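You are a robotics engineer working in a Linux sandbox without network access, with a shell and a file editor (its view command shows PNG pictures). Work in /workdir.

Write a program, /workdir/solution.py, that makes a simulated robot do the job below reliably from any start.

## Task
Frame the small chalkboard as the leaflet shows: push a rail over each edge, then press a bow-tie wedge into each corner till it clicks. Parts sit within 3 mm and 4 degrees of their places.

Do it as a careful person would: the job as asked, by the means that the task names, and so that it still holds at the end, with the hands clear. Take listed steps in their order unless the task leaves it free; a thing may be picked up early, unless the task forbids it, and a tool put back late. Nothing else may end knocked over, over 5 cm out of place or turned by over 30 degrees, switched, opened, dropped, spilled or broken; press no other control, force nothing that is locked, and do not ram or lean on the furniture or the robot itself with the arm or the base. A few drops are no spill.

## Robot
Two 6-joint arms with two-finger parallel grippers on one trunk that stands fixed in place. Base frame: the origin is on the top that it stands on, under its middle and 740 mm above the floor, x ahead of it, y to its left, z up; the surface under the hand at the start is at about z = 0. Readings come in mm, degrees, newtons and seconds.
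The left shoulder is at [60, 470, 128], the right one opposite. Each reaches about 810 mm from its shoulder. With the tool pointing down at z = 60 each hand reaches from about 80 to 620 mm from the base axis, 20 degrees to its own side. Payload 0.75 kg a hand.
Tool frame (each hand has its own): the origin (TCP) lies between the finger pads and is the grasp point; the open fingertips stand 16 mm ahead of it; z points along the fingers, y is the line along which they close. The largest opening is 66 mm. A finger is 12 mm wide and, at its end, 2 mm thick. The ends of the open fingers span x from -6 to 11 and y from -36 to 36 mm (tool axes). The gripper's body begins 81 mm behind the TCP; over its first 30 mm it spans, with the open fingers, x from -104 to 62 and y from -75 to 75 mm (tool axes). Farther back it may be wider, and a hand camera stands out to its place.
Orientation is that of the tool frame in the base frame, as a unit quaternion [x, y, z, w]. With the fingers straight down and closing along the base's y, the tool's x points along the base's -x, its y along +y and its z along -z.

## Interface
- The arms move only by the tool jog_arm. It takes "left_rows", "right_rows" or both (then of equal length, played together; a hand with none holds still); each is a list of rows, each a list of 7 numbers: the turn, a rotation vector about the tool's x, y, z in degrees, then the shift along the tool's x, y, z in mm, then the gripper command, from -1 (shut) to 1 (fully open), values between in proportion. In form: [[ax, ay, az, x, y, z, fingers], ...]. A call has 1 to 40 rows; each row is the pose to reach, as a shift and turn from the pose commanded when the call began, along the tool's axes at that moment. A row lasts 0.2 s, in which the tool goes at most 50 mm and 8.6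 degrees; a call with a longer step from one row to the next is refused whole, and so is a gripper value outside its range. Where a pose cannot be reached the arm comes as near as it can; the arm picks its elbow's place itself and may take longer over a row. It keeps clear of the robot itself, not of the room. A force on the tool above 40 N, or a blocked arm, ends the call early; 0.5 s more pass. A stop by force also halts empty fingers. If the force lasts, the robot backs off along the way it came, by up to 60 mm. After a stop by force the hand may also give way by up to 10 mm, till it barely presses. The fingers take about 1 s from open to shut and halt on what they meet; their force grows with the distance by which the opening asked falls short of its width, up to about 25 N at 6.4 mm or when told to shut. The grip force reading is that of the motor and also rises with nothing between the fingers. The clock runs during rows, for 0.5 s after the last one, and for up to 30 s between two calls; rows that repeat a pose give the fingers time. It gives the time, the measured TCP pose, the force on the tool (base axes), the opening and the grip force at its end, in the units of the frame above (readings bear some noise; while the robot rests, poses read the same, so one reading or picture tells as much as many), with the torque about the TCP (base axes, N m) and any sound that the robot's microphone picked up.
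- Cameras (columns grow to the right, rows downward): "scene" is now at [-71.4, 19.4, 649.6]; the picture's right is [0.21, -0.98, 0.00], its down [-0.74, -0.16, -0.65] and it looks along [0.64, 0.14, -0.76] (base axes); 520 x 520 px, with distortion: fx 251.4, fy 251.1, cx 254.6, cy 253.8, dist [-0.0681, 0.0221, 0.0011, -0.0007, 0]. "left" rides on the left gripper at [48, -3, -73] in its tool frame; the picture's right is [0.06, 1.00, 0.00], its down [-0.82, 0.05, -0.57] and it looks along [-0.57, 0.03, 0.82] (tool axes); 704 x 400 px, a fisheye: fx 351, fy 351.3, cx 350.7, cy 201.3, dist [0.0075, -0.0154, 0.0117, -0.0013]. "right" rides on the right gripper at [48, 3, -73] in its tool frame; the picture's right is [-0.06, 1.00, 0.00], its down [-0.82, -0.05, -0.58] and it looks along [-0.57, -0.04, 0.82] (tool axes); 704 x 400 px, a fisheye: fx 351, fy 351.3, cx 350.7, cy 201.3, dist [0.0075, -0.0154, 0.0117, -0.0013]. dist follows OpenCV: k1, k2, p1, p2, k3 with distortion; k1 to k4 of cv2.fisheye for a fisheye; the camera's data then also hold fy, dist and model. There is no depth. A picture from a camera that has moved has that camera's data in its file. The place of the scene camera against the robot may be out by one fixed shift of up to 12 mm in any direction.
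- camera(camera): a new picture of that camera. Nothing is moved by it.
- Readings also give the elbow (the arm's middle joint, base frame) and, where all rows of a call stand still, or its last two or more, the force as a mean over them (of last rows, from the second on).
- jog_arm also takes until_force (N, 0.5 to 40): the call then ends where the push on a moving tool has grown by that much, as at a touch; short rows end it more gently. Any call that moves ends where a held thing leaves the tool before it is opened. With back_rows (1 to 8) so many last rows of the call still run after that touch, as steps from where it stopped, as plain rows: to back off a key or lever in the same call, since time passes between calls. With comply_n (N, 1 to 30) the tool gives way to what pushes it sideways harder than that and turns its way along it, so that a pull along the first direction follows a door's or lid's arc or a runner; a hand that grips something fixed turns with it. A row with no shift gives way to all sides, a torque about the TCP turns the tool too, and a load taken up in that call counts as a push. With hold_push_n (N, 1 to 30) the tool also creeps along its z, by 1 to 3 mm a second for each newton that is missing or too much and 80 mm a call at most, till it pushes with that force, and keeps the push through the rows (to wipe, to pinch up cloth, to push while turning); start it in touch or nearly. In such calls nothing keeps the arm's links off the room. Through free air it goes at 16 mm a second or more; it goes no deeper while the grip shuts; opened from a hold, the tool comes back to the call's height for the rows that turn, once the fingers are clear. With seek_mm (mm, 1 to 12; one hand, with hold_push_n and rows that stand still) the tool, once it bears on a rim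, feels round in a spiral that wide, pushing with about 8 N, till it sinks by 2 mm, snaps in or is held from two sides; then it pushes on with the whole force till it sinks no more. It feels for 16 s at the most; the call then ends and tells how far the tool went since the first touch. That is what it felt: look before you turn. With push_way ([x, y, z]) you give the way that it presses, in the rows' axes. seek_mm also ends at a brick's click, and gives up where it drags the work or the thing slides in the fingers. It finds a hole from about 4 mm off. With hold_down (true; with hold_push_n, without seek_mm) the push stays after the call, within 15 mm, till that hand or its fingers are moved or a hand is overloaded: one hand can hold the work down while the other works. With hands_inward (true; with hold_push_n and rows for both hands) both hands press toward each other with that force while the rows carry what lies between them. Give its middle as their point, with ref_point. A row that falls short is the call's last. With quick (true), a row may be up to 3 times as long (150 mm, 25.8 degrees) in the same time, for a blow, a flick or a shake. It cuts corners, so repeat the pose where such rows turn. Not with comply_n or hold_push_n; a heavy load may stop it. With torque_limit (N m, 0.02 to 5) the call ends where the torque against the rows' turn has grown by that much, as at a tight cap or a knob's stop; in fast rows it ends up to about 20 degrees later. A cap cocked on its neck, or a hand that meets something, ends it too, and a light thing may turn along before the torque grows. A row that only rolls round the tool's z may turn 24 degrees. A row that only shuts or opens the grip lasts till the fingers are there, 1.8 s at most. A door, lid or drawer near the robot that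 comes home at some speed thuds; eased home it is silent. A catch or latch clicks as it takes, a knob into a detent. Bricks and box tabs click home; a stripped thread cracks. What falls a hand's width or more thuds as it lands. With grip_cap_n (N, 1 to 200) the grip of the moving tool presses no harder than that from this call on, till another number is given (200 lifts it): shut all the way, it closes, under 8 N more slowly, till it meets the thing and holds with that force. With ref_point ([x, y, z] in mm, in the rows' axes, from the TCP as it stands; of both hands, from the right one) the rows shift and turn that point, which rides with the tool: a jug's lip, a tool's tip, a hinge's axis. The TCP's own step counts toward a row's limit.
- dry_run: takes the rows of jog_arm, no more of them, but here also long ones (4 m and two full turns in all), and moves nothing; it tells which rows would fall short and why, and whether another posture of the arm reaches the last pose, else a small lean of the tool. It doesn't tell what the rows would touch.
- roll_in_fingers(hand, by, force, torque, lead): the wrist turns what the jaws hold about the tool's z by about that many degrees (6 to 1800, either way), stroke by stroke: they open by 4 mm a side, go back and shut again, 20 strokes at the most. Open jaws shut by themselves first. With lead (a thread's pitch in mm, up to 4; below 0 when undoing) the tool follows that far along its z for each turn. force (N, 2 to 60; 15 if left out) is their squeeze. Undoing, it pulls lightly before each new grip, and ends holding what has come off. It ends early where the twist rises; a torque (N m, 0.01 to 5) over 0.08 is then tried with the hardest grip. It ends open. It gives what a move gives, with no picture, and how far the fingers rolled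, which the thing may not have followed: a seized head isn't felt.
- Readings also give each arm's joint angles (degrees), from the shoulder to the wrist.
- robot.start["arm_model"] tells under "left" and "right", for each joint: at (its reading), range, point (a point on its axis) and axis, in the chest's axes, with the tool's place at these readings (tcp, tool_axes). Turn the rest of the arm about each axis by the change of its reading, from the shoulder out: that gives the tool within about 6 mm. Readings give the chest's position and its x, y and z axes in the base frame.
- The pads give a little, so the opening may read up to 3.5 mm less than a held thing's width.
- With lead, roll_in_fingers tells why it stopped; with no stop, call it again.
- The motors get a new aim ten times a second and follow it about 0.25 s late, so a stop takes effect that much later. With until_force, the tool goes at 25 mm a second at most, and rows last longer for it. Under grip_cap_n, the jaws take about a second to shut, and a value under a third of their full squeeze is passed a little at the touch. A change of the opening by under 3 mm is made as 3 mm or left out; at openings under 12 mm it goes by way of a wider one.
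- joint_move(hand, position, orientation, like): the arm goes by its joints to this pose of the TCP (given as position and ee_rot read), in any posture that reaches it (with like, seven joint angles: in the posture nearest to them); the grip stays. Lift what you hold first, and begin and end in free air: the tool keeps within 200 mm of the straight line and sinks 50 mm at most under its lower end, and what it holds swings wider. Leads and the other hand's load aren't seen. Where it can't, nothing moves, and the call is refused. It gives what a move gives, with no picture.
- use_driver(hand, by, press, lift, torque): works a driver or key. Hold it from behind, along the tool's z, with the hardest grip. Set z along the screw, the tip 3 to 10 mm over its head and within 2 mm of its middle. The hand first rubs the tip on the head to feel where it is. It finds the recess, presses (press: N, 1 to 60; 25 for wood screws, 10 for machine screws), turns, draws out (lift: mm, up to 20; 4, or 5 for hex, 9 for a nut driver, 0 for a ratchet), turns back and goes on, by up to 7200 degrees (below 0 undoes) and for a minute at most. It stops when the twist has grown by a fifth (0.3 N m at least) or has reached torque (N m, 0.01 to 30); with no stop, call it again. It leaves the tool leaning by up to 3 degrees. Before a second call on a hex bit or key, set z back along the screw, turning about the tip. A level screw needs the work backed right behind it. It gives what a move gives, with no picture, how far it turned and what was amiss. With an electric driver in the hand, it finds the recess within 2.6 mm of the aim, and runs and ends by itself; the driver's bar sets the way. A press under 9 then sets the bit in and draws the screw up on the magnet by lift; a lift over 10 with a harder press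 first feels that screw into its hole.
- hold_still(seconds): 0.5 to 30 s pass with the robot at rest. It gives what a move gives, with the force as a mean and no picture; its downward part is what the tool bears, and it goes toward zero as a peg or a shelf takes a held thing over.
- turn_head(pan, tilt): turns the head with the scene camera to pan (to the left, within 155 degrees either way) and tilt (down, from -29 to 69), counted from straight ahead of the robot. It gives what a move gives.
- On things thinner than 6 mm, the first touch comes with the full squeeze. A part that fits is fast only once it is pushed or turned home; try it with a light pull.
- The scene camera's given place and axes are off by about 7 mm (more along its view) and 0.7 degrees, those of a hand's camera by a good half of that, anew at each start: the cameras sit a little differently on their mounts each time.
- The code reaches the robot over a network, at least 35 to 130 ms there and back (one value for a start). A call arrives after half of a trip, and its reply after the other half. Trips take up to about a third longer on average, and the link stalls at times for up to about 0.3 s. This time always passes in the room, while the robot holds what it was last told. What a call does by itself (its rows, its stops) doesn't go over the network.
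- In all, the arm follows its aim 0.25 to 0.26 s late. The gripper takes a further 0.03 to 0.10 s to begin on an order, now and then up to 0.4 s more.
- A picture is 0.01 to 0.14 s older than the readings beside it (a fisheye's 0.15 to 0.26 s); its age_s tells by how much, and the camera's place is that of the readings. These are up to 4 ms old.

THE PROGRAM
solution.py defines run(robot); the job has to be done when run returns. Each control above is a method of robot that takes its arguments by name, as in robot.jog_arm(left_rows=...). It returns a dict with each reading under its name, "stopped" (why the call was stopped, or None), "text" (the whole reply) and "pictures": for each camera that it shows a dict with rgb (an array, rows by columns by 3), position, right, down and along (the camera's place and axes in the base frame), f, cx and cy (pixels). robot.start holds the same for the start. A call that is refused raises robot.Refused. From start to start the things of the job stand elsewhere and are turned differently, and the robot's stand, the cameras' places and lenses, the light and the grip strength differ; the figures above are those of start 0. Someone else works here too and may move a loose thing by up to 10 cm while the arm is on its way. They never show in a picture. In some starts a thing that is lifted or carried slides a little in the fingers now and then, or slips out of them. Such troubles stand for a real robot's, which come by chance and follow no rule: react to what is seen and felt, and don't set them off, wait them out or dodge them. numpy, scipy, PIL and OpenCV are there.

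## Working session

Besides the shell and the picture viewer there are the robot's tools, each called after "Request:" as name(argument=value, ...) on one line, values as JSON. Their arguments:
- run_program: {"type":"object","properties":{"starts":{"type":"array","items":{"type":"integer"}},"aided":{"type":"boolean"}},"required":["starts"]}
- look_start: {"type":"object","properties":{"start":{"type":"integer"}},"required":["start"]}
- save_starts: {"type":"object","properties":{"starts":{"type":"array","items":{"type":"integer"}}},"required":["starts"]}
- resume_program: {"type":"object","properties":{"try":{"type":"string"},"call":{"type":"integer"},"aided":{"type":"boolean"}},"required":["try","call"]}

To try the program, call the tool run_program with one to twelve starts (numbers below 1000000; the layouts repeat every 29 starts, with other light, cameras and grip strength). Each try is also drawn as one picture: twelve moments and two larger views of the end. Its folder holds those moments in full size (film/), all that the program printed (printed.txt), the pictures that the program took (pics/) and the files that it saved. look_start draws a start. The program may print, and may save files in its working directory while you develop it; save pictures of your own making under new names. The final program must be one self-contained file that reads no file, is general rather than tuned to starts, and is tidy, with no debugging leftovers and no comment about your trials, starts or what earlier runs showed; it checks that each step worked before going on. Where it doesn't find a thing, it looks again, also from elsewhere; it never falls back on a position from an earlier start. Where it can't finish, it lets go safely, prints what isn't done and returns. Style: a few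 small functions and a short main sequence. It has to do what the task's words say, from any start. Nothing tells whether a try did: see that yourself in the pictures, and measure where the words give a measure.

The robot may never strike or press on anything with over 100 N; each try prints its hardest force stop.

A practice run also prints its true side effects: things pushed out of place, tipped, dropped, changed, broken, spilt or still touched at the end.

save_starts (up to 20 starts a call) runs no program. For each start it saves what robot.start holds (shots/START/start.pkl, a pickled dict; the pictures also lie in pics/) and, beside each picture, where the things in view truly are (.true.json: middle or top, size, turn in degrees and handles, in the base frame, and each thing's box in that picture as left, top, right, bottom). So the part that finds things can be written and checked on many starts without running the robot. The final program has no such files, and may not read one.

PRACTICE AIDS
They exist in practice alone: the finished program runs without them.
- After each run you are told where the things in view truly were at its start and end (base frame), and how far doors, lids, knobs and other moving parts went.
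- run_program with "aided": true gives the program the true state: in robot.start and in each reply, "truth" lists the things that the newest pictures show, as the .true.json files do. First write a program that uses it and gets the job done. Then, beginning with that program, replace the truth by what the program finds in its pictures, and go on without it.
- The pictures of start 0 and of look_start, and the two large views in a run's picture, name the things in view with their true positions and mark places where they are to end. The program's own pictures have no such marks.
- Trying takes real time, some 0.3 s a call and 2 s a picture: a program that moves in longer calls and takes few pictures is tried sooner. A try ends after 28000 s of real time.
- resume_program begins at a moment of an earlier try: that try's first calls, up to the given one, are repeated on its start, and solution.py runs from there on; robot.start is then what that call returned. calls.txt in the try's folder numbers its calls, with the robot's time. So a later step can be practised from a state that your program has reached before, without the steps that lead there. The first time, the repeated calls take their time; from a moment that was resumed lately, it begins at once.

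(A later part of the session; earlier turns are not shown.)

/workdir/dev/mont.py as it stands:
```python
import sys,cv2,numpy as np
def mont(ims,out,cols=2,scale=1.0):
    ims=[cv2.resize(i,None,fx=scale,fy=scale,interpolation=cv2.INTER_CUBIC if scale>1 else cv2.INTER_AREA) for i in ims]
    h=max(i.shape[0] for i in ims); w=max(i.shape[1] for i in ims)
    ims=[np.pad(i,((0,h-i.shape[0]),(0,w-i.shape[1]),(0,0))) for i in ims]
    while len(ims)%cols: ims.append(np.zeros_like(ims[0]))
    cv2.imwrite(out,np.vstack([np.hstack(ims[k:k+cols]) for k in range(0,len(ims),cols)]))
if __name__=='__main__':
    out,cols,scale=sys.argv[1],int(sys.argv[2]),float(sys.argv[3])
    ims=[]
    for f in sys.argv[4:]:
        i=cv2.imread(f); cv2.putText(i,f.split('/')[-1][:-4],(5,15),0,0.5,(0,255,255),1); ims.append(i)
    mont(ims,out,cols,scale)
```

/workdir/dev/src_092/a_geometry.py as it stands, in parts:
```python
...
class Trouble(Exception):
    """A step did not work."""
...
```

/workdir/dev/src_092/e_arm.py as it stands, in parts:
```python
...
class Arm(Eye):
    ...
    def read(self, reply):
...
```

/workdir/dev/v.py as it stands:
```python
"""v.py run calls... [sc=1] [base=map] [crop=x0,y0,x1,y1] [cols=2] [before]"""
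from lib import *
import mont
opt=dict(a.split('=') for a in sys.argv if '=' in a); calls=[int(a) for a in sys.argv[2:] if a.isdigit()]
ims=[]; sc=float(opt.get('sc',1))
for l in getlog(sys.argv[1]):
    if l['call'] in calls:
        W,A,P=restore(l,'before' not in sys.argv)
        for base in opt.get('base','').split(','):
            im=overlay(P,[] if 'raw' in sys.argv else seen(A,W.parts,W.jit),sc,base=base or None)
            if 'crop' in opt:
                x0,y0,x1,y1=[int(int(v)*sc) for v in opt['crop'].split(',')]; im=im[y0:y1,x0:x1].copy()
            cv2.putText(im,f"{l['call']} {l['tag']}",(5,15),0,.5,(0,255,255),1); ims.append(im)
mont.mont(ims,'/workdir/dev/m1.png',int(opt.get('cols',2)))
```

```bash
cd /workdir && python - <<'E'
import glob,re
for f in sorted(glob.glob('runs/09[12]_*/trace.txt')):
    T=open(f).read().split('\n')
    for i,l in enumerate(T):
        if "!! insert Trouble('the rails do not" in l:
            c=(270,0,90,180).index(int([x for x in T[:i] if ' insert left' in x][-1].split()[3]))
            g=lambda x:re.findall(r'\[([^\]]*)\]',x)[c].split()[1]
            G=[k for k,x in enumerate(T) if ' gaps ' in x]; j=max(k for k in G if k<i); n=G.index(j)
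            print(f[5:17],l.split()[0],'corner',c,'step before/at/after',[g(T[k]) for k in G[n-2:n+2]],T[j].split()[-1])
E
awk '$1>=860' runs/092_start216/trace.txt | grep "!! \(fit_wedge\|recover\)\| -> (\[\[\|lay_flat  *left\|  sink\b.*->" | cut -c1-150 | head -20
```

```text
091_start200 584 corner 1 step before/at/after ['-0.18', '-0.5', '-2.39', '-2.43'] 1.00
091_start201 413 corner 1 step before/at/after ['-0.', '-0.06', '2.05', '2.11'] 1.00
091_start201 577 corner 1 step before/at/after ['0.2', '1.58', '2.61', '2.59'] 1.00
091_start207 574 corner 1 step before/at/after ['-0.79', '-1.', '-2.14', '-2.27'] 1.00
091_start208 262 corner 0 step before/at/after [] 0.30
092_start210 439 corner 1 step before/at/after ['-0.98', '-1.17', '-2.47', '-2.33'] 0.73
092_start210 552 corner 1 step before/at/after ['-0.89', '-0.96', '-2.29', '-2.06'] 0.72
092_start213 435 corner 1 step before/at/after ['-0.84', '-1.34', '-2.94', '-2.9'] 1.00
092_start216 995 corner 3 step before/at/after ['0.62', '0.65', '2.56', '2.48'] 1.00
881    !! fit_wedge Trouble('a wedge did not click')
895     -> ([[0.72, -0.54, 0.43], [0.69, 0.58, -0.43], [-0.01, 0.61, 0.79]], array([269.48, 211.12,  19.96])) 1.8s
895    lay_flat left W[ 273.03  207.72 -136.56] y-136l1s38 [269.48 211.12  19.96]
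921     -> ([[-1.0, 0.0, -0.1], [-0.0, -1.0, 0.0], [-0.1, 0.0, 1.0]], array([199.59, -44.14,  -1.56])) 1.8s
995    !! fit_wedge Trouble('the rails do not meet in a corner')
1010     -> ([[-0.93, -0.36, 0.01], [0.36, -0.93, 0.11], [-0.03, 0.11, 0.99]], array([231.16,  12.68,  -1.22])) 1.8s
1046    !! fit_wedge Trouble('the fingers met something beside a part')
1063    !! fit_wedge Trouble('the fingers met something beside a part')
1102    !! fit_wedge Trouble('the fingers met something beside a part')
1139    !! fit_wedge Trouble('the fingers met something beside a part')
1178    !! fit_wedge Trouble('the fingers met something beside a part')
1194    !! fit_wedge Trouble('the fingers met something beside a part')
```

```bash
cd /workdir; ls; ls runs | tail -15; awk '$1>=1010 && $1<=1200' runs/092_start216/trace.txt | cut -c1-220 | head -120
```

```text
__pycache__
build.sh
dev
pics
runs
shots
solution.py
src
start0
091_start208
091_start209
091_start210
092_start210
092_start211
092_start212
092_start213
092_start214
092_start215
092_start216
092_start217
092_start218
092_start219
092_start220
092_start221
1010      measure True [0.89 0.   0.  ]  B[360.13 118.46  -0.5 ] jit 0.21 0.07
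1010     -> ([[-0.93, -0.36, 0.01], [0.36, -0.93, 0.11], [-0.03, 0.11, 0.99]], array([231.16,  12.68,  -1.22])) 1.8s
1010  fit_wedge  180
1010    close_corner  180
1014         gaps [-0.07 -0.24  0.39] [-4.07  3.13 -1.  ] [ 0.05 -1.35  0.71] [-1.    2.48 -0.11] share 1.00
1014      steer  R[267.19 119.45 -90.1 ] -58 
1016        . move True z 80.4 miss [0.19 0.32 0.22] [-0.29 -0.14  0.04] F [-1.8  1.4 -0.6]
1017        look left R[267.19 119.45 -90.1 ]
1018          measure True [1.   0.99 1.  ] ends 1.00 0.0 R[267.   119.35 -90.07] jit 0.03 0.04 [-0.68 -1.77  0.08] [-1.24  0.36 -0.53] [ 0.29 -3.57  0.02] [-0.7   0.42 -0.07]
1018         -> True 0.2s
1018        grasp left [267.07 173.35  30.4 ] y-90l0s0 36
1019          . move True z 50.4 miss [0.05 0.09 0.51] [-0.05  0.09 -0.14] F [-1.7  2.4 -2.1]
1020          . move True z 30.4 miss [ 0.49 -0.63  0.01] [ 0.04  0.17 -0.13] F [-0.3 -0.1  1.6]
1023        measure True [1.   0.98 1.  ] ends 1.00 0.0 R[267.21 119.46 -90.08] jit 0.11 0.02 [-0.78 -1.57  0.08] [-1.23  0.4  -0.55] [ 0.28 -3.66 -0.  ] [-0.88  0.3  -0.1 ]
1026        . nudge [ 1.28 -0.   -0.82] got [ 1.39 -0.19  0.26] -0.65 lead [-0.41 -0.36 -0.01] F [-1.2  1.1 -0.3]
1027        measure True [0.99 0.96 1.  ] ends 1.00 0.0 R[268.57 119.31 -90.71] jit 0.13 0.01 [-0.63 -0.21 -0.55] [-1.21  0.44 -0.56] [ 0.28 -3.7  -0.01] [-1.16  0.1  -0.2 ]
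1030        . move True z 81.1 miss [ 0.61 -0.74 -1.71] [ 0.16  0.17 -0.02] F [ 0.1 -0.8  0.2]
1030        look left R[268.57 119.31 -90.71]
1031          measure True [0.96 0.99 1.  ] ends 1.00 0.1 R[268.46 119.56 -90.74] jit 0.06 0.02 [-0.87 -0.33 -0.57] [-1.22  0.09 -0.4 ] [ 0.28 -3.74 -0.08] [-1.08 -0.   -0.23]
1031         -> True 0.2s
1035         gaps [-0.61 -0.21 -0.18] [-4.96  3.09 -0.69] [-1.69 -2.76  0.41] [0.12 0.67 0.46] share 1.00
1035    survey 
1038      board 0.69 [9. 3.] 0.5
1038     -> B[360.81 118.21  -0.55] R[268.12 119.52 -90.86] R[359.31  26.14  -0.69] R[457.01 118.38  90.  ] R[361.87 210.28 179.59] W[267.62  31.57 -45.32] W[ 448.66   29.84 -135.34] W[450.18 207.95 134.6 ] W[231.27  13.
1038    fetch  W[231.27  13.48 159.  ] ([271.67 209.2  224.36] [271.67 209.2  404.36]) 16 (left)
1038      easiest <24> W[231.27  13.48 159.  ] 16 14
1040       -> (left [ 0.   4.  22.4]y90l0s0 [271.67 209.2  224.36]) 0.0s
1042      look left W[231.27  13.48 159.  ]
1043        measure True [0.92 1.   0.77]  W[231.3   13.84 159.78] jit 0.02 0.01
1043       -> True 0.2s
1043      grasp left [229.92  10.08  22.4 ] y-110l0s0 28 3
1044        . move True z 42.4 miss [ 1.63  0.97 -0.41] [ 0.29 -0.31 -0.05] F [-0.3 -0.1 -0.2]
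1045        . move True z 42.4 miss [ 0.73 -0.23 -1.19] [-0.03 -0.25  0.04] F [ 2.8 -4.4  0.9]
1046          # stopped in row 4 (left hand): the force on the tool changed by as much as was asked; the commanded pose now lies on the row's line, as far along as the tool got []
1046        . move False z 22.4 miss [ 0.33 -0.23 15.62] [-0.56 -0.49  0.2 ] F [-1.2  2.4  0.4]
1046        !! grasp Trouble('the fingers met something beside a part')
1046      !! fetch Trouble('the fingers met something beside a part')
1046    !! fit_wedge Trouble('the fingers met something beside a part')
1046  let_go right
1046  let_go left
1048  fit_wedge  180
1048    close_corner  180
1052         gaps [-0.33  0.2   0.01] [-3.13 -1.41  0.35] [-0.39 -2.74 -0.74] [-0.14  0.25  0.38] share 1.00
1052    survey 
1055      board 0.69 [6. 3.] 0.8
1055     -> B[360.98 118.    -0.81] R[268.51 119.04 -90.81] R[359.29  25.36  -0.81] R[454.43 119.21  88.83] R[362.05 210.25 179.57] W[267.63  31.57 -45.32] W[ 448.66   29.84 -135.34] W[450.18 207.94 134.6 ] W[231.29  13.
1055    fetch  W[231.29  13.82 159.78] ([271.91 208.96 224.38] [271.91 208.96 404.38]) 16 (left)
1055      easiest <24> W[231.29  13.82 159.78] 16 14
1057       -> (left [-0.  -4.  22.4]y-90l0s0 [271.91 208.96 404.38]) 0.0s
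1059      look left W[231.29  13.82 159.78]
1060        measure True [0.98 0.86 0.84]  W[231.26  13.59 159.66] jit 0.19 0.04
1060       -> True 0.2s
1060      grasp left [232.65  17.34  22.4 ] y70l0s0 28 3
1061        . move True z 42.4 miss [ 0.88  1.91 -0.31] [ 0.07 -0.19 -0.25] F [-0.5  0.9 -0.6]
1062        . move True z 42.4 miss [0.78 0.81 1.1 ] [ 0.   -0.09  0.07] F [-1.1  1.2 -1.1]
1063          # stopped in row 6 (left hand): the force on the tool changed by as much as was asked; the commanded pose now lies on the row's line, as far along as the tool got []
1063        . move False z 22.4 miss [ 2.38 -1.8  15.43] [-0.97 -0.5   0.33] F [ 0.  -0.4  5.3]
1063        !! grasp Trouble('the fingers met something beside a part')
1063      !! fetch Trouble('the fingers met something beside a part')
1063    !! fit_wedge Trouble('the fingers met something beside a part')
1063  let_go right
1063  let_go left
1065  fit_wedge  180
1065    close_corner  180
1069         gaps [ 2.39 -0.3   0.15] [-0.65  4.15  0.47] [-3.46 -0.77 -0.17] [-2.21 -0.97 -0.45] share 1.00
1069      steer  R[362.02 210.08 179.41] 58 
1071        . move True z 80.4 miss [ 1.57 -0.03  1.98] [-0.15 -0.29  0.05] F [ 0.2 -0.2 -0.9]
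1072        look left R[362.02 210.08 179.41]
1073          measure True [0.96 1.   1.  ] ends 0.80 0.0 R[362.19 209.9  179.26] jit 0.16 0.06 [ 1.22 -0.09  0.29] [1.88 0.06 0.97] [-1.5  -2.87 -0.31] [-0.47 -0.6  -0.3 ]
1073         -> True 0.2s
1073        grasp left [300.19 210.7   30.4 ] y179l0s0 36
1074          . move True z 50.4 miss [-0.43  1.49  0.46] [-0.14 -0.18  0.21] F [-1.3  0.4 -1. ]
1075          . move True z 30.4 miss [-0.8   0.58  1.25] [ 0.09  0.05 -0.13] F [0.2 0.5 2.3]
1078        measure True [0.99 1.   1.  ] ends 0.81 0.0 R[362.18 210.49 178.88] jit 0.08 0.01 [1.49 0.1  0.22] [1.94 0.02 0.96] [-1.54 -2.93 -0.31] [-0.45 -1.19 -0.68]
1081        . nudge [-0.04 -1.86  1.19] got [-0.18 -1.67  0.33] 1.15 lead [ 0.18 -0.58  0.43] F [ 0.6  0.1 -0.6]
1082        measure True [1. 1. 1.] ends 1.00 0.0 R[ 362.01  208.91 -180.08] jit 0.15 0.00 [1.44 0.15 0.26] [1.94 0.03 0.96] [-1.53 -2.94 -0.3 ] [-0.3   0.4   0.36]
1085        . move True z 82.2 miss [-1.27 -1.84 -0.21] [ 0.1   0.24 -0.14] F [ 1.2 -1.2  0.3]
1085        look left R[362.01 208.91 179.92]
1086          measure True [0.96 1.   1.  ] ends 1.00 0.0 R[361.95 208.94 179.88] jit 0.07 0.03 [ 1.64 -0.03  0.35] [ 2.53 -0.16  1.11] [-1.56 -2.95 -0.3 ] [-0.24  0.37  0.32]
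1086         -> True 0.2s
1090         gaps [-1.95 -1.07 -0.4 ] [0.81 2.21 0.64] [-3.78 -0.74 -0.25] [-0.94  0.03  0.  ] share 1.00
1090    survey 
1093      board 0.70 [6. 3.] 0.1
1093     -> B[362.01 116.49  -0.14] R[268.91 116.71 -90.14] R[362.84  24.49   0.26] R[456.41 114.74  89.61] R[361.83 209.13 179.86] W[267.71  31.63 -45.34] W[ 448.75   29.84 -135.36] W[450.18 207.91 134.58] W[231.43  13.
1093    fetch  W[231.43  13.52 159.64] ([271.48 207.03 224.86] [271.48 207.03 404.86]) 16 (left)
1093      easiest <24> W[231.43  13.52 159.64] 16 14
1095       -> (left [-0.   -3.99 24.5 ]y90l30s0 [271.48 207.03 224.86]) 0.0s
1097      look left W[231.43  13.52 159.64]
1098        measure True [0.91 1.   0.94]  W[231.4   13.55 159.61] jit 0.04 0.04
1098       -> True 0.2s
1098      grasp left [232.79  17.29  24.5 ] y-110l30s0 28 3
1099        . move True z 44.5 miss [0.89 0.54 1.55] [ 0.09 -0.43  0.04] F [-0.2  1.6 -1.4]
1100        . move True z 24.5 miss [ 2.44 -4.5  15.25] [-1.61 -0.94 -0.08] F [-2.4  3.8 15.9]
1101        . move True z 24.5 miss [ 2.35 -5.48 15.05] [-1.94 -0.9  -0.16] F [-1.9  3.8 16. ]
1102        . move True z 24.5 miss [ 2.74 -5.89 14.85] [-1.94 -1.    0.13] F [-1.6  2.6 16.8]
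1102        !! grasp Trouble('the fingers met something beside a part')
1102      !! fetch Trouble('the fingers met something beside a part')
1102    !! fit_wedge Trouble('the fingers met something beside a part')
1102  let_go right
1102  let_go left
1104  fit_wedge  180
1104    close_corner  180
1108         gaps [-0.33 -2.25  0.02] [1.   1.3  0.66] [-3.09 -1.9   0.22] [-2.85 -1.94 -0.9 ] share 1.00
1108      steer  R[361.51 208.47 179.39] 58 
1110        . move True z 80.4 miss [ 1.18 -1.44 -0.44] [-0.15 -0.17 -0.06] F [-0.2  0.7 -0.4]
1111        look left R[361.51 208.47 179.39]
1112          measure True [0.92 1.   1.  ] ends 0.80 0.0 R[361.71 208.79 179.61] jit 0.11 0.04 [ 1.67 -0.88  0.35] [ 2.31 -0.27  0.87] [-0.85 -2.23 -0.31] [ 0.63 -1.25 -0.34]
1112         -> True 0.2s
1112        grasp left [299.72 209.22  30.4 ] y180l0s0 36
1113          . move True z 50.4 miss [-0.67  0.87  0.34] [ 0.2  -0.06  0.08] F [-1.4  1.7 -0.6]
1114          . move True z 30.4 miss [-0.84  0.16 -0.36] [ 0.32  0.05 -0.26] F [ 0.5 -0.4  2.8]
1117        measure True [1. 1. 1.] ends 0.81 0.0 R[361.83 209.47 179.31] jit 0.16 0.03 [ 1.69 -0.61  0.26] [ 2.4  -0.21  0.83] [-0.85 -2.3  -0.3 ] [ 0.53 -1.92 -0.64]
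1120        . nudge [-0.03 -2.3   1.46] got [-0.09 -2.5   0.44] 1.26 lead [ 0.23 -0.25  0.31] F [-0.8  0.8 -0.4]
1121        measure True [1. 1. 1.] ends 1.00 0.0 R[ 361.76  207.2  -179.58] jit 0.09 0.01 [ 1.66 -0.49  0.26] [ 2.4  -0.19  0.83] [-0.85 -2.32 -0.3 ] [0.59 0.35 0.48]
1124        . move True z 79.6 miss [-0.91  0.8  -1.83] [ 0.45  0.24 -0.02] F [-0.5  0.9 -1.6]
1124        look left R[ 361.76  207.2  -179.58]
1125          measure True [0.93 1.   1.  ] ends 1.00 0.0 R[ 361.89  207.16 -179.48] jit 0.01 0.01 [ 1.63 -0.56  0.31] [ 2.5  -0.19  0.96] [-0.85 -2.3  -0.31] [0.47 0.39 0.58]
1125         -> True 0.2s
1129         gaps [-2.21 -1.79 -0.45] [1.46 0.83 0.88] [-3.45 -1.17 -0.72] [-0.48  0.17  0.29] share 1.00
1129    survey 
```

```bash
cd /workdir; wc -l src/*; cat src/g_handling.py
```

```text
  104 src/a_geometry.py
   87 src/b_shapes.py
  195 src/c_pictures.py
  194 src/d_world.py
  277 src/e_arm.py
  164 src/f_finding.py
  258 src/g_handling.py
  161 src/h_fallen.py
  202 src/i_job.py
   45 src/j_main.py
 1687 total
# ---------------------------------------------------------------- handling a part

def hold_at(yaw, lean, height):
    """The tool's pose in a part's frame with the fingertips at a height."""
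    M = tool_axes(yaw, lean)
    pad = UP * (height - 3 * M[2, 2] + 5 * abs(M[2, 0]))
    return pad - M @ (TIP - 3 * UP), M


def holds(yaws, height, dislike=0, leans=(0, 10, -10, 20, -20, 30, -30)):
    """Holds at several leans, and how little each is liked."""
    return [(hold_at(yaw, lean, height), dislike + 0.2 * abs(lean)) for yaw in yaws for lean in leans]


HOLDS = {RAIL: holds((0, 180), 5), WEDGE: holds((90, 270), 4.5)}
PINCHES = holds((0, 180), 4, 3) + holds((45, 135, 225, 315), 4, 6) + holds(range(0, 360, 45), 4, 6, [-40])
WIDTH = {RAIL: 36, WEDGE: 28}
OPENING = {RAIL: 43, WEDGE: 38}
TOO_AWKWARD = 300


def tool_pose(pose, hold, z):
    """Where the tool is when it holds a part whose underside is at height z."""
    return on_mat(pose, z) + rz(pose[2]) @ hold[0], rz(pose[2]) @ hold[1]


def hover(p, R):
    return p + 15 * UP - 35 * R[:, 2], R


class Load:
    """A part between the fingers."""

    def __init__(self, arm, part, axes, origin):
        self.arm, self.part, self.taken_at, self.origin = arm, part, arm.pose(), origin
        self.play, self.rocking = 0.8, 1.0
        p, R = arm.pose()
        self.R, self.t = R.T @ axes, R.T @ (origin - p)

    def hold(self):
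        return -self.R.T @ self.t, self.R.T

    def pose(self):
        p, R = self.arm.pose()
        return np.append((p + R @ self.t)[:2], bearing((R @ self.R)[:, 0]))

    def points(self):
        return self.part.shape.points[::12] @ self.R.T + self.t

    def overhang(self):
        """How far the part's underside lies below the fingertips."""
        up = self.arm.pose()[1][2]
        return up @ (TIP - self.t) - 5 * abs(up[0])

    def slid(self, x):
        return turn(x[3:]) @ self.R, TIP + turn(x[3:]) @ (self.t - TIP) + x[:3]

    def seen(self, x=np.zeros(6)):
        (R, t), (eye, M) = self.slid(x), self.arm.camera_in_hand()
        return self.part.shape, M.T @ R, M.T @ (t - eye)

    def measure(self, picture):
        """Finds how the part sits now: square between the fingers, where it can slide downward and rock."""
        middle, gripped = self.part.shape.middle, self.R[:, abs(self.R[1]).argmax()]
        centre = (self.t + self.R @ middle) * [1, 0, 1]
        self.R = turn(np.degrees(np.cross(gripped, [0, np.sign(gripped[1]), 0]))) @ self.R
        self.t = centre - self.R @ middle
        down = -self.arm.pose()[1][2]
        leeway = block_diag(np.diag([self.play, 0.25, self.play])**2 + np.outer(down, down) / self.play,
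                            np.diag([0.3, self.rocking, 0.3])**2)
        stayed, sank = (fit(picture, lambda x: [self.seen(x)], np.append(slide * down, np.zeros(3)), leeway, 16)
                        for slide in (0, 4))
        x, _, share, _ = sank if sank[2] > stayed[2] + 0.12 else stayed
        if share < 0.4:
            raise Trouble('a part slipped in the fingers')
        self.play, self.rocking = 0.2 if share > 0.7 else 0.8, 1.0
        self.R, self.t = self.slid(x)
        if (self.points() - TIP)[:, 2].min() > -3.5:
            raise Trouble('a part has slid to the fingertips')


def strain(arm, p, R, opening, near):
    """How awkward it is to bring the opened fingers down to a pose between the parts near it."""
    cost = arm.effort(p, R)
    if cost == np.inf:
        return cost
    fingers = p + np.array([(x, sign * (opening / 2 + y), z) for x in (-4, 12) for sign in (-1, 1)
                            for y, z in ((2, 17), (5, 10), (10, 0))]) @ R.T
    return max(cost, arm.effort(*hover(p, R))) + sum(4 * max(0, 3 - other.distance(fingers).min()) for other in near)


def strain_at(arm, part, pose, hold, z):
    near = [other for other in arm.world.loose() if other is not part and other.distance(on_mat(pose)) < 50]
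    return strain(arm, *tool_pose(pose, hold, z), OPENING[part.shape], near)


def picks(arms, part, choice):
    """(cost, arm, hold) of each way to pick a part up, best first. Holds like one that has failed cost more."""
    options = [(dislike + strain_at(arm, part, part.pose, hold, 0)
                + 15 * sum(norm(rotvec(hold[1] @ axes.T)) < 25 for axes in part.tried), arm, hold)
               for arm in arms for hold, dislike in choice]
    return sorted((option for option in options if option[0] < TOO_AWKWARD), key=lambda option: option[0])


def ways(starts, part, goals, z):
    """(cost, arm, hold, goal) of each way to take a part from one of those picks to a goal at height z."""
    return [(cost + strain_at(arm, part, goal, hold, z), arm, hold, goal)
            for cost, arm, hold in starts for goal in goals]


def free_spots(world, part):
    """Poses on the mat, clear of the frame and of all else: first those before the left arm, or between the two."""
    places = grid_around((230, 20), 480, 32).reshape(-1, 2)
    wanted = (280, 380) if part.pose[1] > 330 else (210, 0)
    for place in sorted(places[places[:, 0] > 100], key=lambda place: norm(place - wanted)):
        for yaw in range(0, 360, 45 if part.shape is RAIL else 30):
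            pose = np.append(place, yaw)
            points = part.points(pose)[::6] * [1, 1, 0] + 8 * UP
            if (not covered(points, BOARD, world.board.pose, 72).any() and world.room.clearance(points).min() > 30
                    and all(other.distance(points).min() > 25 for other in world.others(part))):
                yield pose


def detours(world, part, goals, z):
    """Ways to a free spot from which the left hand can take a part on to the goals. A long search settles for less."""
    left, choice, found = world.left, HOLDS[part.shape], []
    starts = picks([left, world.right], part, choice + PINCHES * (part.shape is WEDGE))[:24]
    later = [dislike + min([strain_at(left, part, goal, hold, z) for goal in goals] or [0]) for hold, dislike in choice]
    for spot in free_spots(world, part) if starts else []:
        onward = min(cost + strain_at(left, part, spot, hold, 0) for cost, (hold, _) in zip(later, choice))
        if onward < min(later) + 15:
            found += [(cost + onward + 12, *way) for cost, *way in ways(starts, part, [spot], 0)]
        if found and min(way[0] for way in found) < starts[0][0] + min(later) + max(14, len(found) / 200):
            break
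    return found


def easiest(options, part, z, limit):
    """The arm, hold and goal of the cheapest way that keeps the robot clear of itself, or None."""
    refused = []
    for cost, arm, hold, goal in sorted(options, key=lambda way: way[0]):
        if cost < limit and (arm, id(hold)) not in refused:
            if not use(arm).can_reach(*tool_pose(part.pose, hold, 0)):
                refused.append((arm, id(hold)))
            elif arm.can_reach(*tool_pose(goal, hold, z)):
                return arm, hold, goal


def best_hold(arm, shape, pose, offset):
    """The least awkward hold, moved by an offset, on a part that stays where it is."""
    options = [((t + offset, M), dislike) for (t, M), dislike in HOLDS[shape]]
    for hold, _ in sorted(options, key=lambda o: strain(arm, *tool_pose(pose, o[0], 0), 0, []) + o[1]):
        if arm.effort(*tool_pose(pose, hold, 0)) < TOO_AWKWARD and arm.can_reach(*tool_pose(pose, hold, 0)):
            return hold
    raise Trouble('the frame is out of reach')


def go_over(arm, part, hold, wider=0):
    """Brings the open hand over a part; tells whether that lies as it was thought to."""
    use(arm).travel(*hover(*tool_pose(part.pose, hold, 0)))
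    arm.open_to(OPENING[part.shape] + wider)
    return look(arm, part)


def clasp(arm, width, slack=3):
    arm.open_to(0)
    if abs(arm.width - width + 1) > slack:
        raise Trouble('the fingers missed a part')


def grasp(arm, p, R, width, slack=3):
    arm.reach(p + 20 * UP, R, within=1.8)
    for _ in range(3):
        arm.move((p, R), step=5, until_force=18)
        if arm.reply['stopped'] or arm.pose()[0][2] < p[2] + 1.5:
            break
    if norm(arm.pose()[0] - p) > 4:
        raise Trouble('the fingers met something beside a part')
    arm.ease()
    clasp(arm, width, slack)


def take(arm, part, axes, origin):
    """Lifts the part that the fingers have closed on. It counts as astray till it is seen to lie well again."""
    arm.load, arm.world.stray = Load(arm, part, axes, origin), part
    arm.world.parts = arm.world.others(part)
    lift(arm)


def lift(arm):
    p, R = arm.pose()
    arm.move((p + 15 * UP, R), hover(p, R), step=10)


def carry(arm, goal, z):
    """Brings what the hand holds over a goal and sees how it sits in the fingers."""
    arm.travel(*hover(*tool_pose(goal, arm.load.hold(), z)))
    picture = arm.picture()
    arm.load.measure(picture)
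    return picture


def release(arm, z=0.0):
    """Opens the fingers and takes the hand up."""
    part = arm.load.part
    part.put(arm.load.pose(), 1.5)
    arm.open_to(arm.width + 6)
    part.z, arm.load = z, None
    arm.world.allow_shift(0.7)
    lift(arm)


def set_down(arm, p, R):
    arm.reach(p + 27 * UP, R, within=2)
    arm.move((p - UP, R), step=5, until_force=18)
    if arm.pose()[0][2] > p[2] + 8:
        raise Trouble('something is in the way of a part')
    release(arm)


def fetch(world, part, goals, z, arms):
    """Picks a part up for one of the goals, first moving it to a free spot if need be.

    Gives the arm and the goal. Without goals the part is only moved out of the way."""
    higher = 0
    for _ in range(8):
        direct = ways(picks(arms, part, HOLDS[part.shape]), part, goals, z)
        way = easiest(direct, part, z, 14) or easiest(direct + detours(world, part, goals, z), part, z, TOO_AWKWARD)
        if not way:
            world.phantoms.append(part)  # it may be something else that only looks like a part
            raise Trouble('a part is out of reach')
        arm, hold, goal = way
        # A wedge may turn between fingers that do not take it by its ends.
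        pinched = any(hold is pinch for pinch, _ in PINCHES)
        if not go_over(arm, part, hold, 6 * pinched):
            continue
        part.tried.append(hold[1])
        grasp(arm, *tool_pose(part.pose, hold, higher), *((23, 13) if pinched else (WIDTH[part.shape], 3)))
        part.tried = []
        take(arm, part, rz(part.pose[2]), on_mat(part.pose))
        if not pinched:
            arm.load.measure(arm.picture())
        if any(goal is final for final in goals):
            if part.shape is RAIL or higher or arm.load.overhang() > 3:
                return arm, goal
            # Held so low, a wedge could not enter its socket before the fingertips meet the rails.
            higher, goal = 4.5 - arm.load.overhang(), part.pose
        if pinched:
            arm.travel(*hover(*tool_pose(goal, hold, 0)))
        else:
            carry(arm, goal, 0)
        set_down(arm, *tool_pose(goal, arm.load.hold(), 0))
        look(arm, part)
        if not goals:
            return None
    raise Trouble('a part could not be picked up')
```

```bash
cd /workdir/dev; python v.py 92/216 1036 1043 1060 1098 cols=2 2>&1 | tail -5; grep -n "fingers met\|grasp left.*28 3\|grasp right" ../runs/092_start216/trace.txt | tail -30 | cut -c1-160
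```

```text
388:504      grasp left [ 279.4  -138.93   26.35] y-65l30s0 28 3
456:594      grasp left [198.39 -49.06  22.4 ] y-90l0s0 28 3
526:709      grasp right [ 369.91 -206.95   22.4 ] y131l0s0 28 3
544:729      grasp left [199.27 -39.14  22.4 ] y90l0s0 28 3
641:934      grasp left [198.82 -48.04  22.4 ] y-89l0s0 28 3
708:1043      grasp left [229.92  10.08  22.4 ] y-110l0s0 28 3
713:1046        !! grasp Trouble('the fingers met something beside a part')
714:1046      !! fetch Trouble('the fingers met something beside a part')
715:1046    !! fit_wedge Trouble('the fingers met something beside a part')
730:1060      grasp left [232.65  17.34  22.4 ] y70l0s0 28 3
735:1063        !! grasp Trouble('the fingers met something beside a part')
736:1063      !! fetch Trouble('the fingers met something beside a part')
737:1063    !! fit_wedge Trouble('the fingers met something beside a part')
768:1098      grasp left [232.79  17.29  24.5 ] y-110l30s0 28 3
773:1102        !! grasp Trouble('the fingers met something beside a part')
774:1102      !! fetch Trouble('the fingers met something beside a part')
775:1102    !! fit_wedge Trouble('the fingers met something beside a part')
806:1137      grasp left [235.26  23.72  20.5 ] y70l-30s0 28 3
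810:1139        !! grasp Trouble('the fingers met something beside a part')
811:1139      !! fetch Trouble('the fingers met something beside a part')
812:1139    !! fit_wedge Trouble('the fingers met something beside a part')
847:1174      grasp left [230.05   9.75  22.4 ] y-110l0s0 28 3
853:1178        !! grasp Trouble('the fingers met something beside a part')
854:1178      !! fetch Trouble('the fingers met something beside a part')
855:1178    !! fit_wedge Trouble('the fingers met something beside a part')
874:1192      grasp left [232.86  17.25  22.4 ] y70l0s0 28 3
878:1194        !! grasp Trouble('the fingers met something beside a part')
879:1194      !! fetch Trouble('the fingers met something beside a part')
880:1194    !! fit_wedge Trouble('the fingers met something beside a part')
930:1246      grasp left [197.48  21.96  22.4 ] y89l0s0 28 3
```

View /workdir/dev/m1.png

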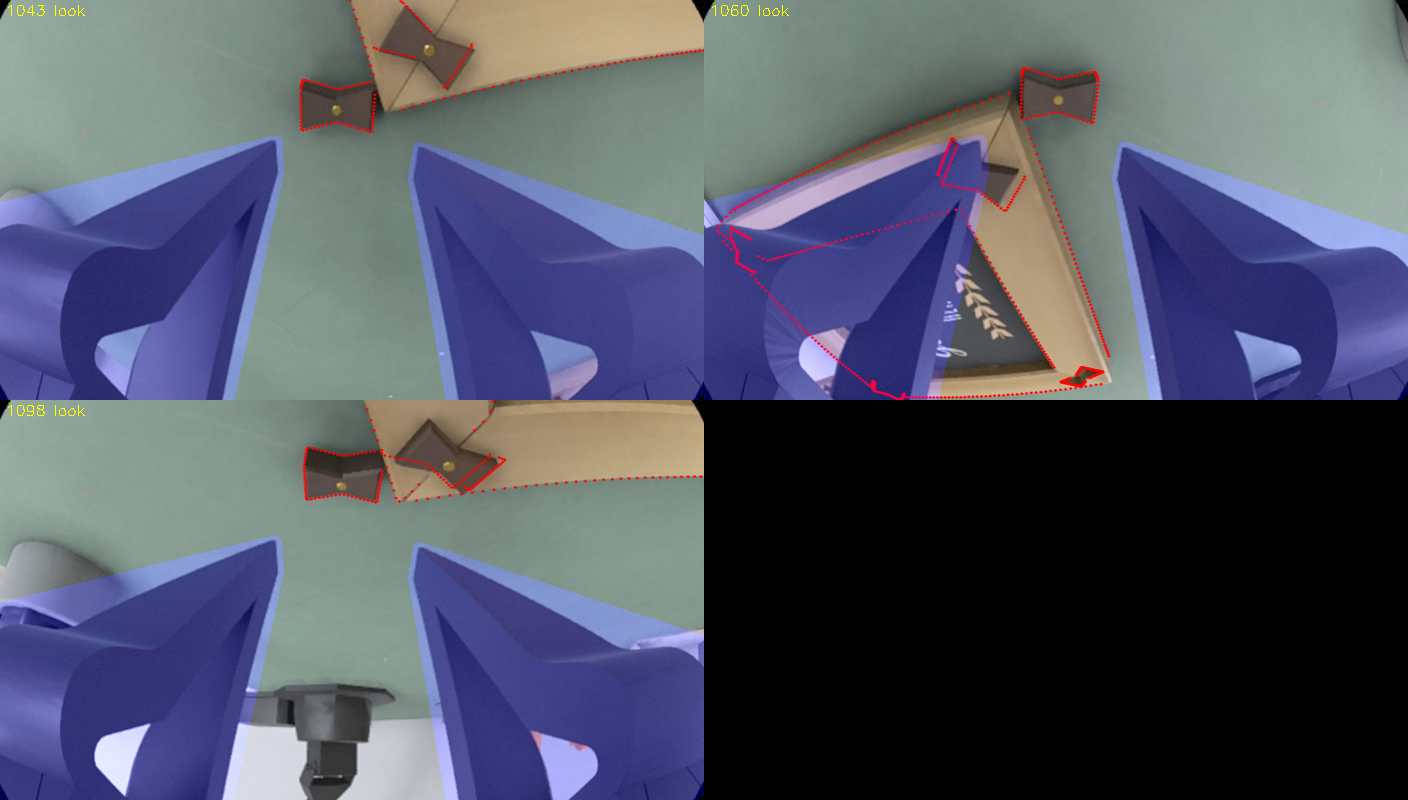

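```bash
cd /workdir; sed -n 640,690p runs/092_start216/trace.txt | cut -c1-200; echo ...; sed -n 880,935p runs/092_start216/trace.txt | cut -c1-200
```

```text
934       -> True 0.2s
934      grasp left [198.82 -48.04  22.4 ] y-89l0s0 28 3
935        . move True z 42.4 miss [ 1.83  1.61 -0.64] [ 0.46 -0.4   0.12] F [-2.7  6.  -1.1]
936        . move True z 42.4 miss [ 1.03  0.02 -0.23] [-0.03 -0.08 -0.2 ] F [-0.1 -0.4  0.5]
937        . move True z 22.4 miss [ 0.75  0.39 -0.63] [ 0.05 -0.    0.29] F [-0.1 -1.2  1.6]
941      load [0.89 1.   0.5 ] [-1.08 -0.03  2.39 -0.02 -0.26  0.02] w 26.9
941    insert left 180 [271.08 209.21 224.51]
941      carry left [271.08 209.21 224.51] 22
943        load [1.   0.97 1.09] [-0.08 -0.01  0.15 -0.   -0.4   0.01] w 26.9
943         gaps [ 1.49 -0.32  0.46] [-5.33  3.3  -0.92] [-0.07 -3.78  0.93] [-0.9   0.62 -0.47] share 1.00
944      . move True z 54.6 miss [-0.71  0.55  0.23] [-0.21 -0.   -0.04] F [-0.4  0.2 -0.2]
944      sink left [ 3.21 -0.01 22.63] [267.43 205.48  20.6 ] 0
945        . lined up 1 [-0.7 0.9 32.8]
957        . bow [-0.5 0.3 32.2] F2 [-0.2 -0.3 31.4] F2 [-0.2 -0.2 30.1] F1 [-0.4 0.0 28.7] F1 [-0.1 0.0 27.2] F2 [-0.2 -0.1 25.7] F0 [-0.1 0.0 25.6] F2 [-0.3 -0.2 24.0] F1 [-0.3 -0.1 23.1] F2 [-0.2 0
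958       -> -1.36 0.0s
959      . move True z 94.5 miss [ 0.29 -0.81 -2.19] [ 0.12  0.33 -0.13] F [ 1.6 -2.2 -0.5]
959      carry left [271.   208.98 224.51] 22
961        load [1. 1. 1.] [-0.11 -0.01  0.11 -0.01 -2.67  0.02] w 26.9
961         gaps [ 1.1  -0.4   0.69] [-6.2   2.73 -1.2 ] [-0.08 -4.28  1.05] [-0.87  0.65 -0.53] share 1.00
962      . move True z 54.3 miss [-1.36 -0.21  0.72] [-0.24 -0.01  0.22] F [-0.8  1.  -1.6]
962      sink left [ 2.93 -0.02 22.58] [271.35 208.38  20.56] 4
968        . lined up 6 [0.3 -0.2 33.8]
973        . lined up 4 [-0.0 -0.3 32.9]
991        . bow [0.2 0.3 26.1] F1 [0.2 0.2 25.8] F2 [0.1 0.1 24.0] F3 [0.2 -0.0 22.3] F2 [0.2 -0.2 22.2] F6 s[-0.5 0.0 22.3] F10 [-0.3 -0.2 22.3] F8 s[-0.1 -0.3 22.4] F8 [-0.1 -0.4 22.4] F10 s[0.0 -0
992       -> -1.58 0.1s
993      . move True z 94.3 miss [-0.31  0.72 -0.79] [ 0.1  -0.03 -0.18] F [ 1.6 -1.8  0.4]
993      carry left [270.77 208.97 224.44] 22
995        load [1. 1. 1.] [-0.18  0.01  1.2   0.03 -1.33 -0.05] w 26.9
995         gaps [ 0.59 -0.24  1.06] [-6.74  2.72 -1.33] [-0.44 -3.88  0.64] [-1.    2.56 -0.38] share 1.00
995      !! insert Trouble('the rails do not meet in a corner')
995    !! fit_wedge Trouble('the rails do not meet in a corner')
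995  let_go right
995  let_go left
997      # stopped in row 12 (left hand): the held thing left the tool; the commanded pose is now the measured one []
999  recover 
999    locate left W[ 211.97   -9.97 -172.85] [ 211.97   -9.97 -172.85]
1003      measure True [0.87 0.   0.  ]  B[360.11 118.48  -0.52] jit 0.05 0.03
1006      measure True [0.91 0.   0.  ]  B[360.13 118.46  -0.5 ] jit 0.16 0.07
1010      measure True [0.89 0.   0.  ]  B[360.13 118.46  -0.5 ] jit 0.21 0.07
1010     -> ([[-0.93, -0.36, 0.01], [0.36, -0.93, 0.11], [-0.03, 0.11, 0.99]], array([231.16,  12.68,  -1.22])) 1.8s
1010  fit_wedge  180
1010    close_corner  180
1014         gaps [-0.07 -0.24  0.39] [-4.07  3.13 -1.  ] [ 0.05 -1.35  0.71] [-1.    2.48 -0.11] share 1.00
1014      steer  R[267.19 119.45 -90.1 ] -58 
1016        . move True z 80.4 miss [0.19 0.32 0.22] [-0.29 -0.14  0.04] F [-1.8  1.4 -0.6]
1017        look left R[267.19 119.45 -90.1 ]
1018          measure True [1.   0.99 1.  ] ends 1.00 0.0 R[267.   119.35 -90.07] jit 0.03 0.04 [-0.68 -1.77  0.08] [-1.24  0.36 -0.53] [ 0.29 -3.57  0.02] [-0.7   0.42 -0.07]
1018         -> True 0.2s
1018        grasp left [267.07 173.35  30.4 ] y-90l0s0 36
1019          . move True z 50.4 miss [0.05 0.09 0.51] [-0.05  0.09 -0.14] F [-1.7  2.4 -2.1]
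1020          . move True z 30.4 miss [ 0.49 -0.63  0.01] [ 0.04  0.17 -0.13] F [-0.3 -0.1  1.6]
...
1194    !! fit_wedge Trouble('the fingers met something beside a part')
1194  let_go right
1194  let_go left
1196  fit_wedge  180
1196    close_corner  180
1200         gaps [0.28 0.23 0.09] [-0.45  2.14  1.26] [-4.04 -1.99 -0.87] [-2.08 -0.01 -0.49] share 1.00
1200      steer  R[ 361.5   207.24 -179.52] 58 
1202        . move True z 80.4 miss [ 0.19 -0.51  1.79] [-0.04 -0.16  0.1 ] F [-0.7  0.3 -0.7]
1203        look left R[ 361.5   207.24 -179.52]
1204          measure True [0.93 1.   1.  ] ends 0.80 0.0 R[ 361.52  207.1  -179.56] jit 0.10 0.05 [ 0.9  -0.4   0.29] [ 1.43 -0.72  0.59] [-1.41 -3.17 -1.07] [-0.67 -0.26 -0.23]
1204         -> True 0.2s
1204        grasp left [299.52 206.63  30.4 ] y-180l0s0 36
1205          . move True z 50.4 miss [-0.88  0.89  0.49] [ 0.19  0.06 -0.2 ] F [-1.5  1.  -1.5]
1206          . move True z 30.4 miss [ 0.05 -0.42  0.51] [-0.14 -0.17 -0.07] F [ 0.8 -0.9  2.3]
1209        measure True [1.01 1.04 1.  ] ends 0.80 0.0 R[ 361.74  207.07 -179.47] jit 0.10 0.02 [ 1.06 -0.31  0.26] [ 1.48 -0.78  0.6 ] [-1.41 -3.22 -1.06] [-0.9  -0.22 -0.14]
1212        . nudge [ 0.01 -0.74  0.47] got [-0.16 -0.51  0.18] 0.23 lead [ 0.25 -0.54  0.44] F [-1.3  0.2 -0.9]
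1213        measure True [0.99 1.05 1.  ] ends 1.00 0.0 R[ 361.52  206.52 -179.26] jit 0.18 0.01 [ 1.11 -0.25  0.23] [ 1.48 -0.78  0.6 ] [-1.41 -3.22 -1.06] [-0.67  0.33  0.07]
1216        . move True z 81.6 miss [0.2  0.55 0.07] [ 0.11  0.01 -0.02] F [ 1.2 -1.8 -0.2]
1216        look left R[ 361.52  206.52 -179.26]
1217          measure True [0.92 1.   1.  ] ends 1.00 0.0 R[ 361.67  206.59 -179.18] jit 0.07 0.04 [ 1.02 -0.31  0.26] [ 2.06 -0.65  0.76] [-1.41 -3.19 -1.07] [-0.82  0.27  0.15]
1217         -> True 0.2s
1221         gaps [-2.21 -1.17 -0.37] [1.58 0.2  1.69] [-3.73 -2.11 -1.3 ] [-1.27  0.72 -0.03] share 1.00
1221    survey 
1224      board 0.70 [6. 3.] -0.8
1224     -> B[363.05 114.34   0.75] R[269.46 112.92 -89.24] R[365.09  22.05   1.13] R[456.92 114.55  89.44] R[ 361.64  206.51 -179.26] W[267.82  31.68 -45.36] W[ 448.86   29.82 -135.38] W[450.2  207.8
1224    fetch  W[231.49  13.49 159.57] ([ 270.97  203.14 -134.25] [270.97 203.14  45.75]) 16 (left)
1224      easiest <24> W[231.49  13.49 159.57] 16 14
1224       -> None 0.0s
1224      detours  W[231.49  13.49 159.57] ([ 270.97  203.14 -134.25] [270.97 203.14  45.75]) 16
1224       -> <24> 0.1s
1224      easiest <48> W[231.49  13.49 159.57] 16 300
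1226       -> (left [ 4.   0.  21.9]y0l0s0 [198  20   0]) 0.0s
1228      look left W[231.49  13.49 159.57]
1229        measure True [0.93 0.64 0.9 ]  W[231.48  13.5  159.54] jit 0.15 0.03
1229       -> True 0.2s
1229      grasp left [227.73  14.9   21.9 ] y160l0s0 23 13
1230        . move True z 41.9 miss [ 1.2   0.39 -0.91] [ 0.31 -0.34  0.08] F [-1.7  1.6 -0.8]
1231        . move True z 21.9 miss [0.92 0.67 0.21] [-0.06 -0.5   0.08] F [ 0.4 -1.4  2.5]
1236      set_down left [200.45  18.07  22.  ] y-0l-1s-0
1237        . move True z 49.0 miss [0.13 0.66 1.78] [ 0.04 -0.05  0.04] F [-0.7  1.6 -1.4]
1238        . move True z 21.0 miss [1.06 0.03 1.69] [-0.07 -0.18 -0.18] F [ 1.5 -0.4  2.5]
1238        release left
1240      look left W[199.13  20.01  -0.18]
1241        measure True [0.88 0.58 0.9 ]  W[197.46  17.94  -0.45] jit 0.25 0.10
1241       -> True 0.2s
1241      easiest <24> W[197.46  17.94  -0.45] 16 14
1243       -> (left [ 0.   4.  22.4]y90l0s0 [ 270.97  203.14 -134.25]) 0.0s
1245      look left W[197.46  17.94  -0.45]
1246        measure True [0.81 0.78 1.  ]  W[197.44  17.96  -0.52] jit 0.07 0.04
1246       -> True 0.2s
1246      grasp left [197.48  21.96  22.4 ] y89l0s0 28 3
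1247        . move True z 42.4 miss [ 0.6  -0.42  2.37] [-0.16 -0.11  0.23] F [-0.4  1.9 -1.3]
1248        . move True z 22.4 miss [ 1.02 -1.24  1.48] [-0.32 -0.11 -0.33] F [ 0.4 -0.2  2.8]
1252      load [0.86 1.   0.4 ] [-0.76  0.03  2.72 -0.01 -0.28  0.01] w 26.9
1252    insert left 180 [ 270.97  203.14 -134.25]
1252      carry left [ 270.97  203.14 -134.25] 22
```

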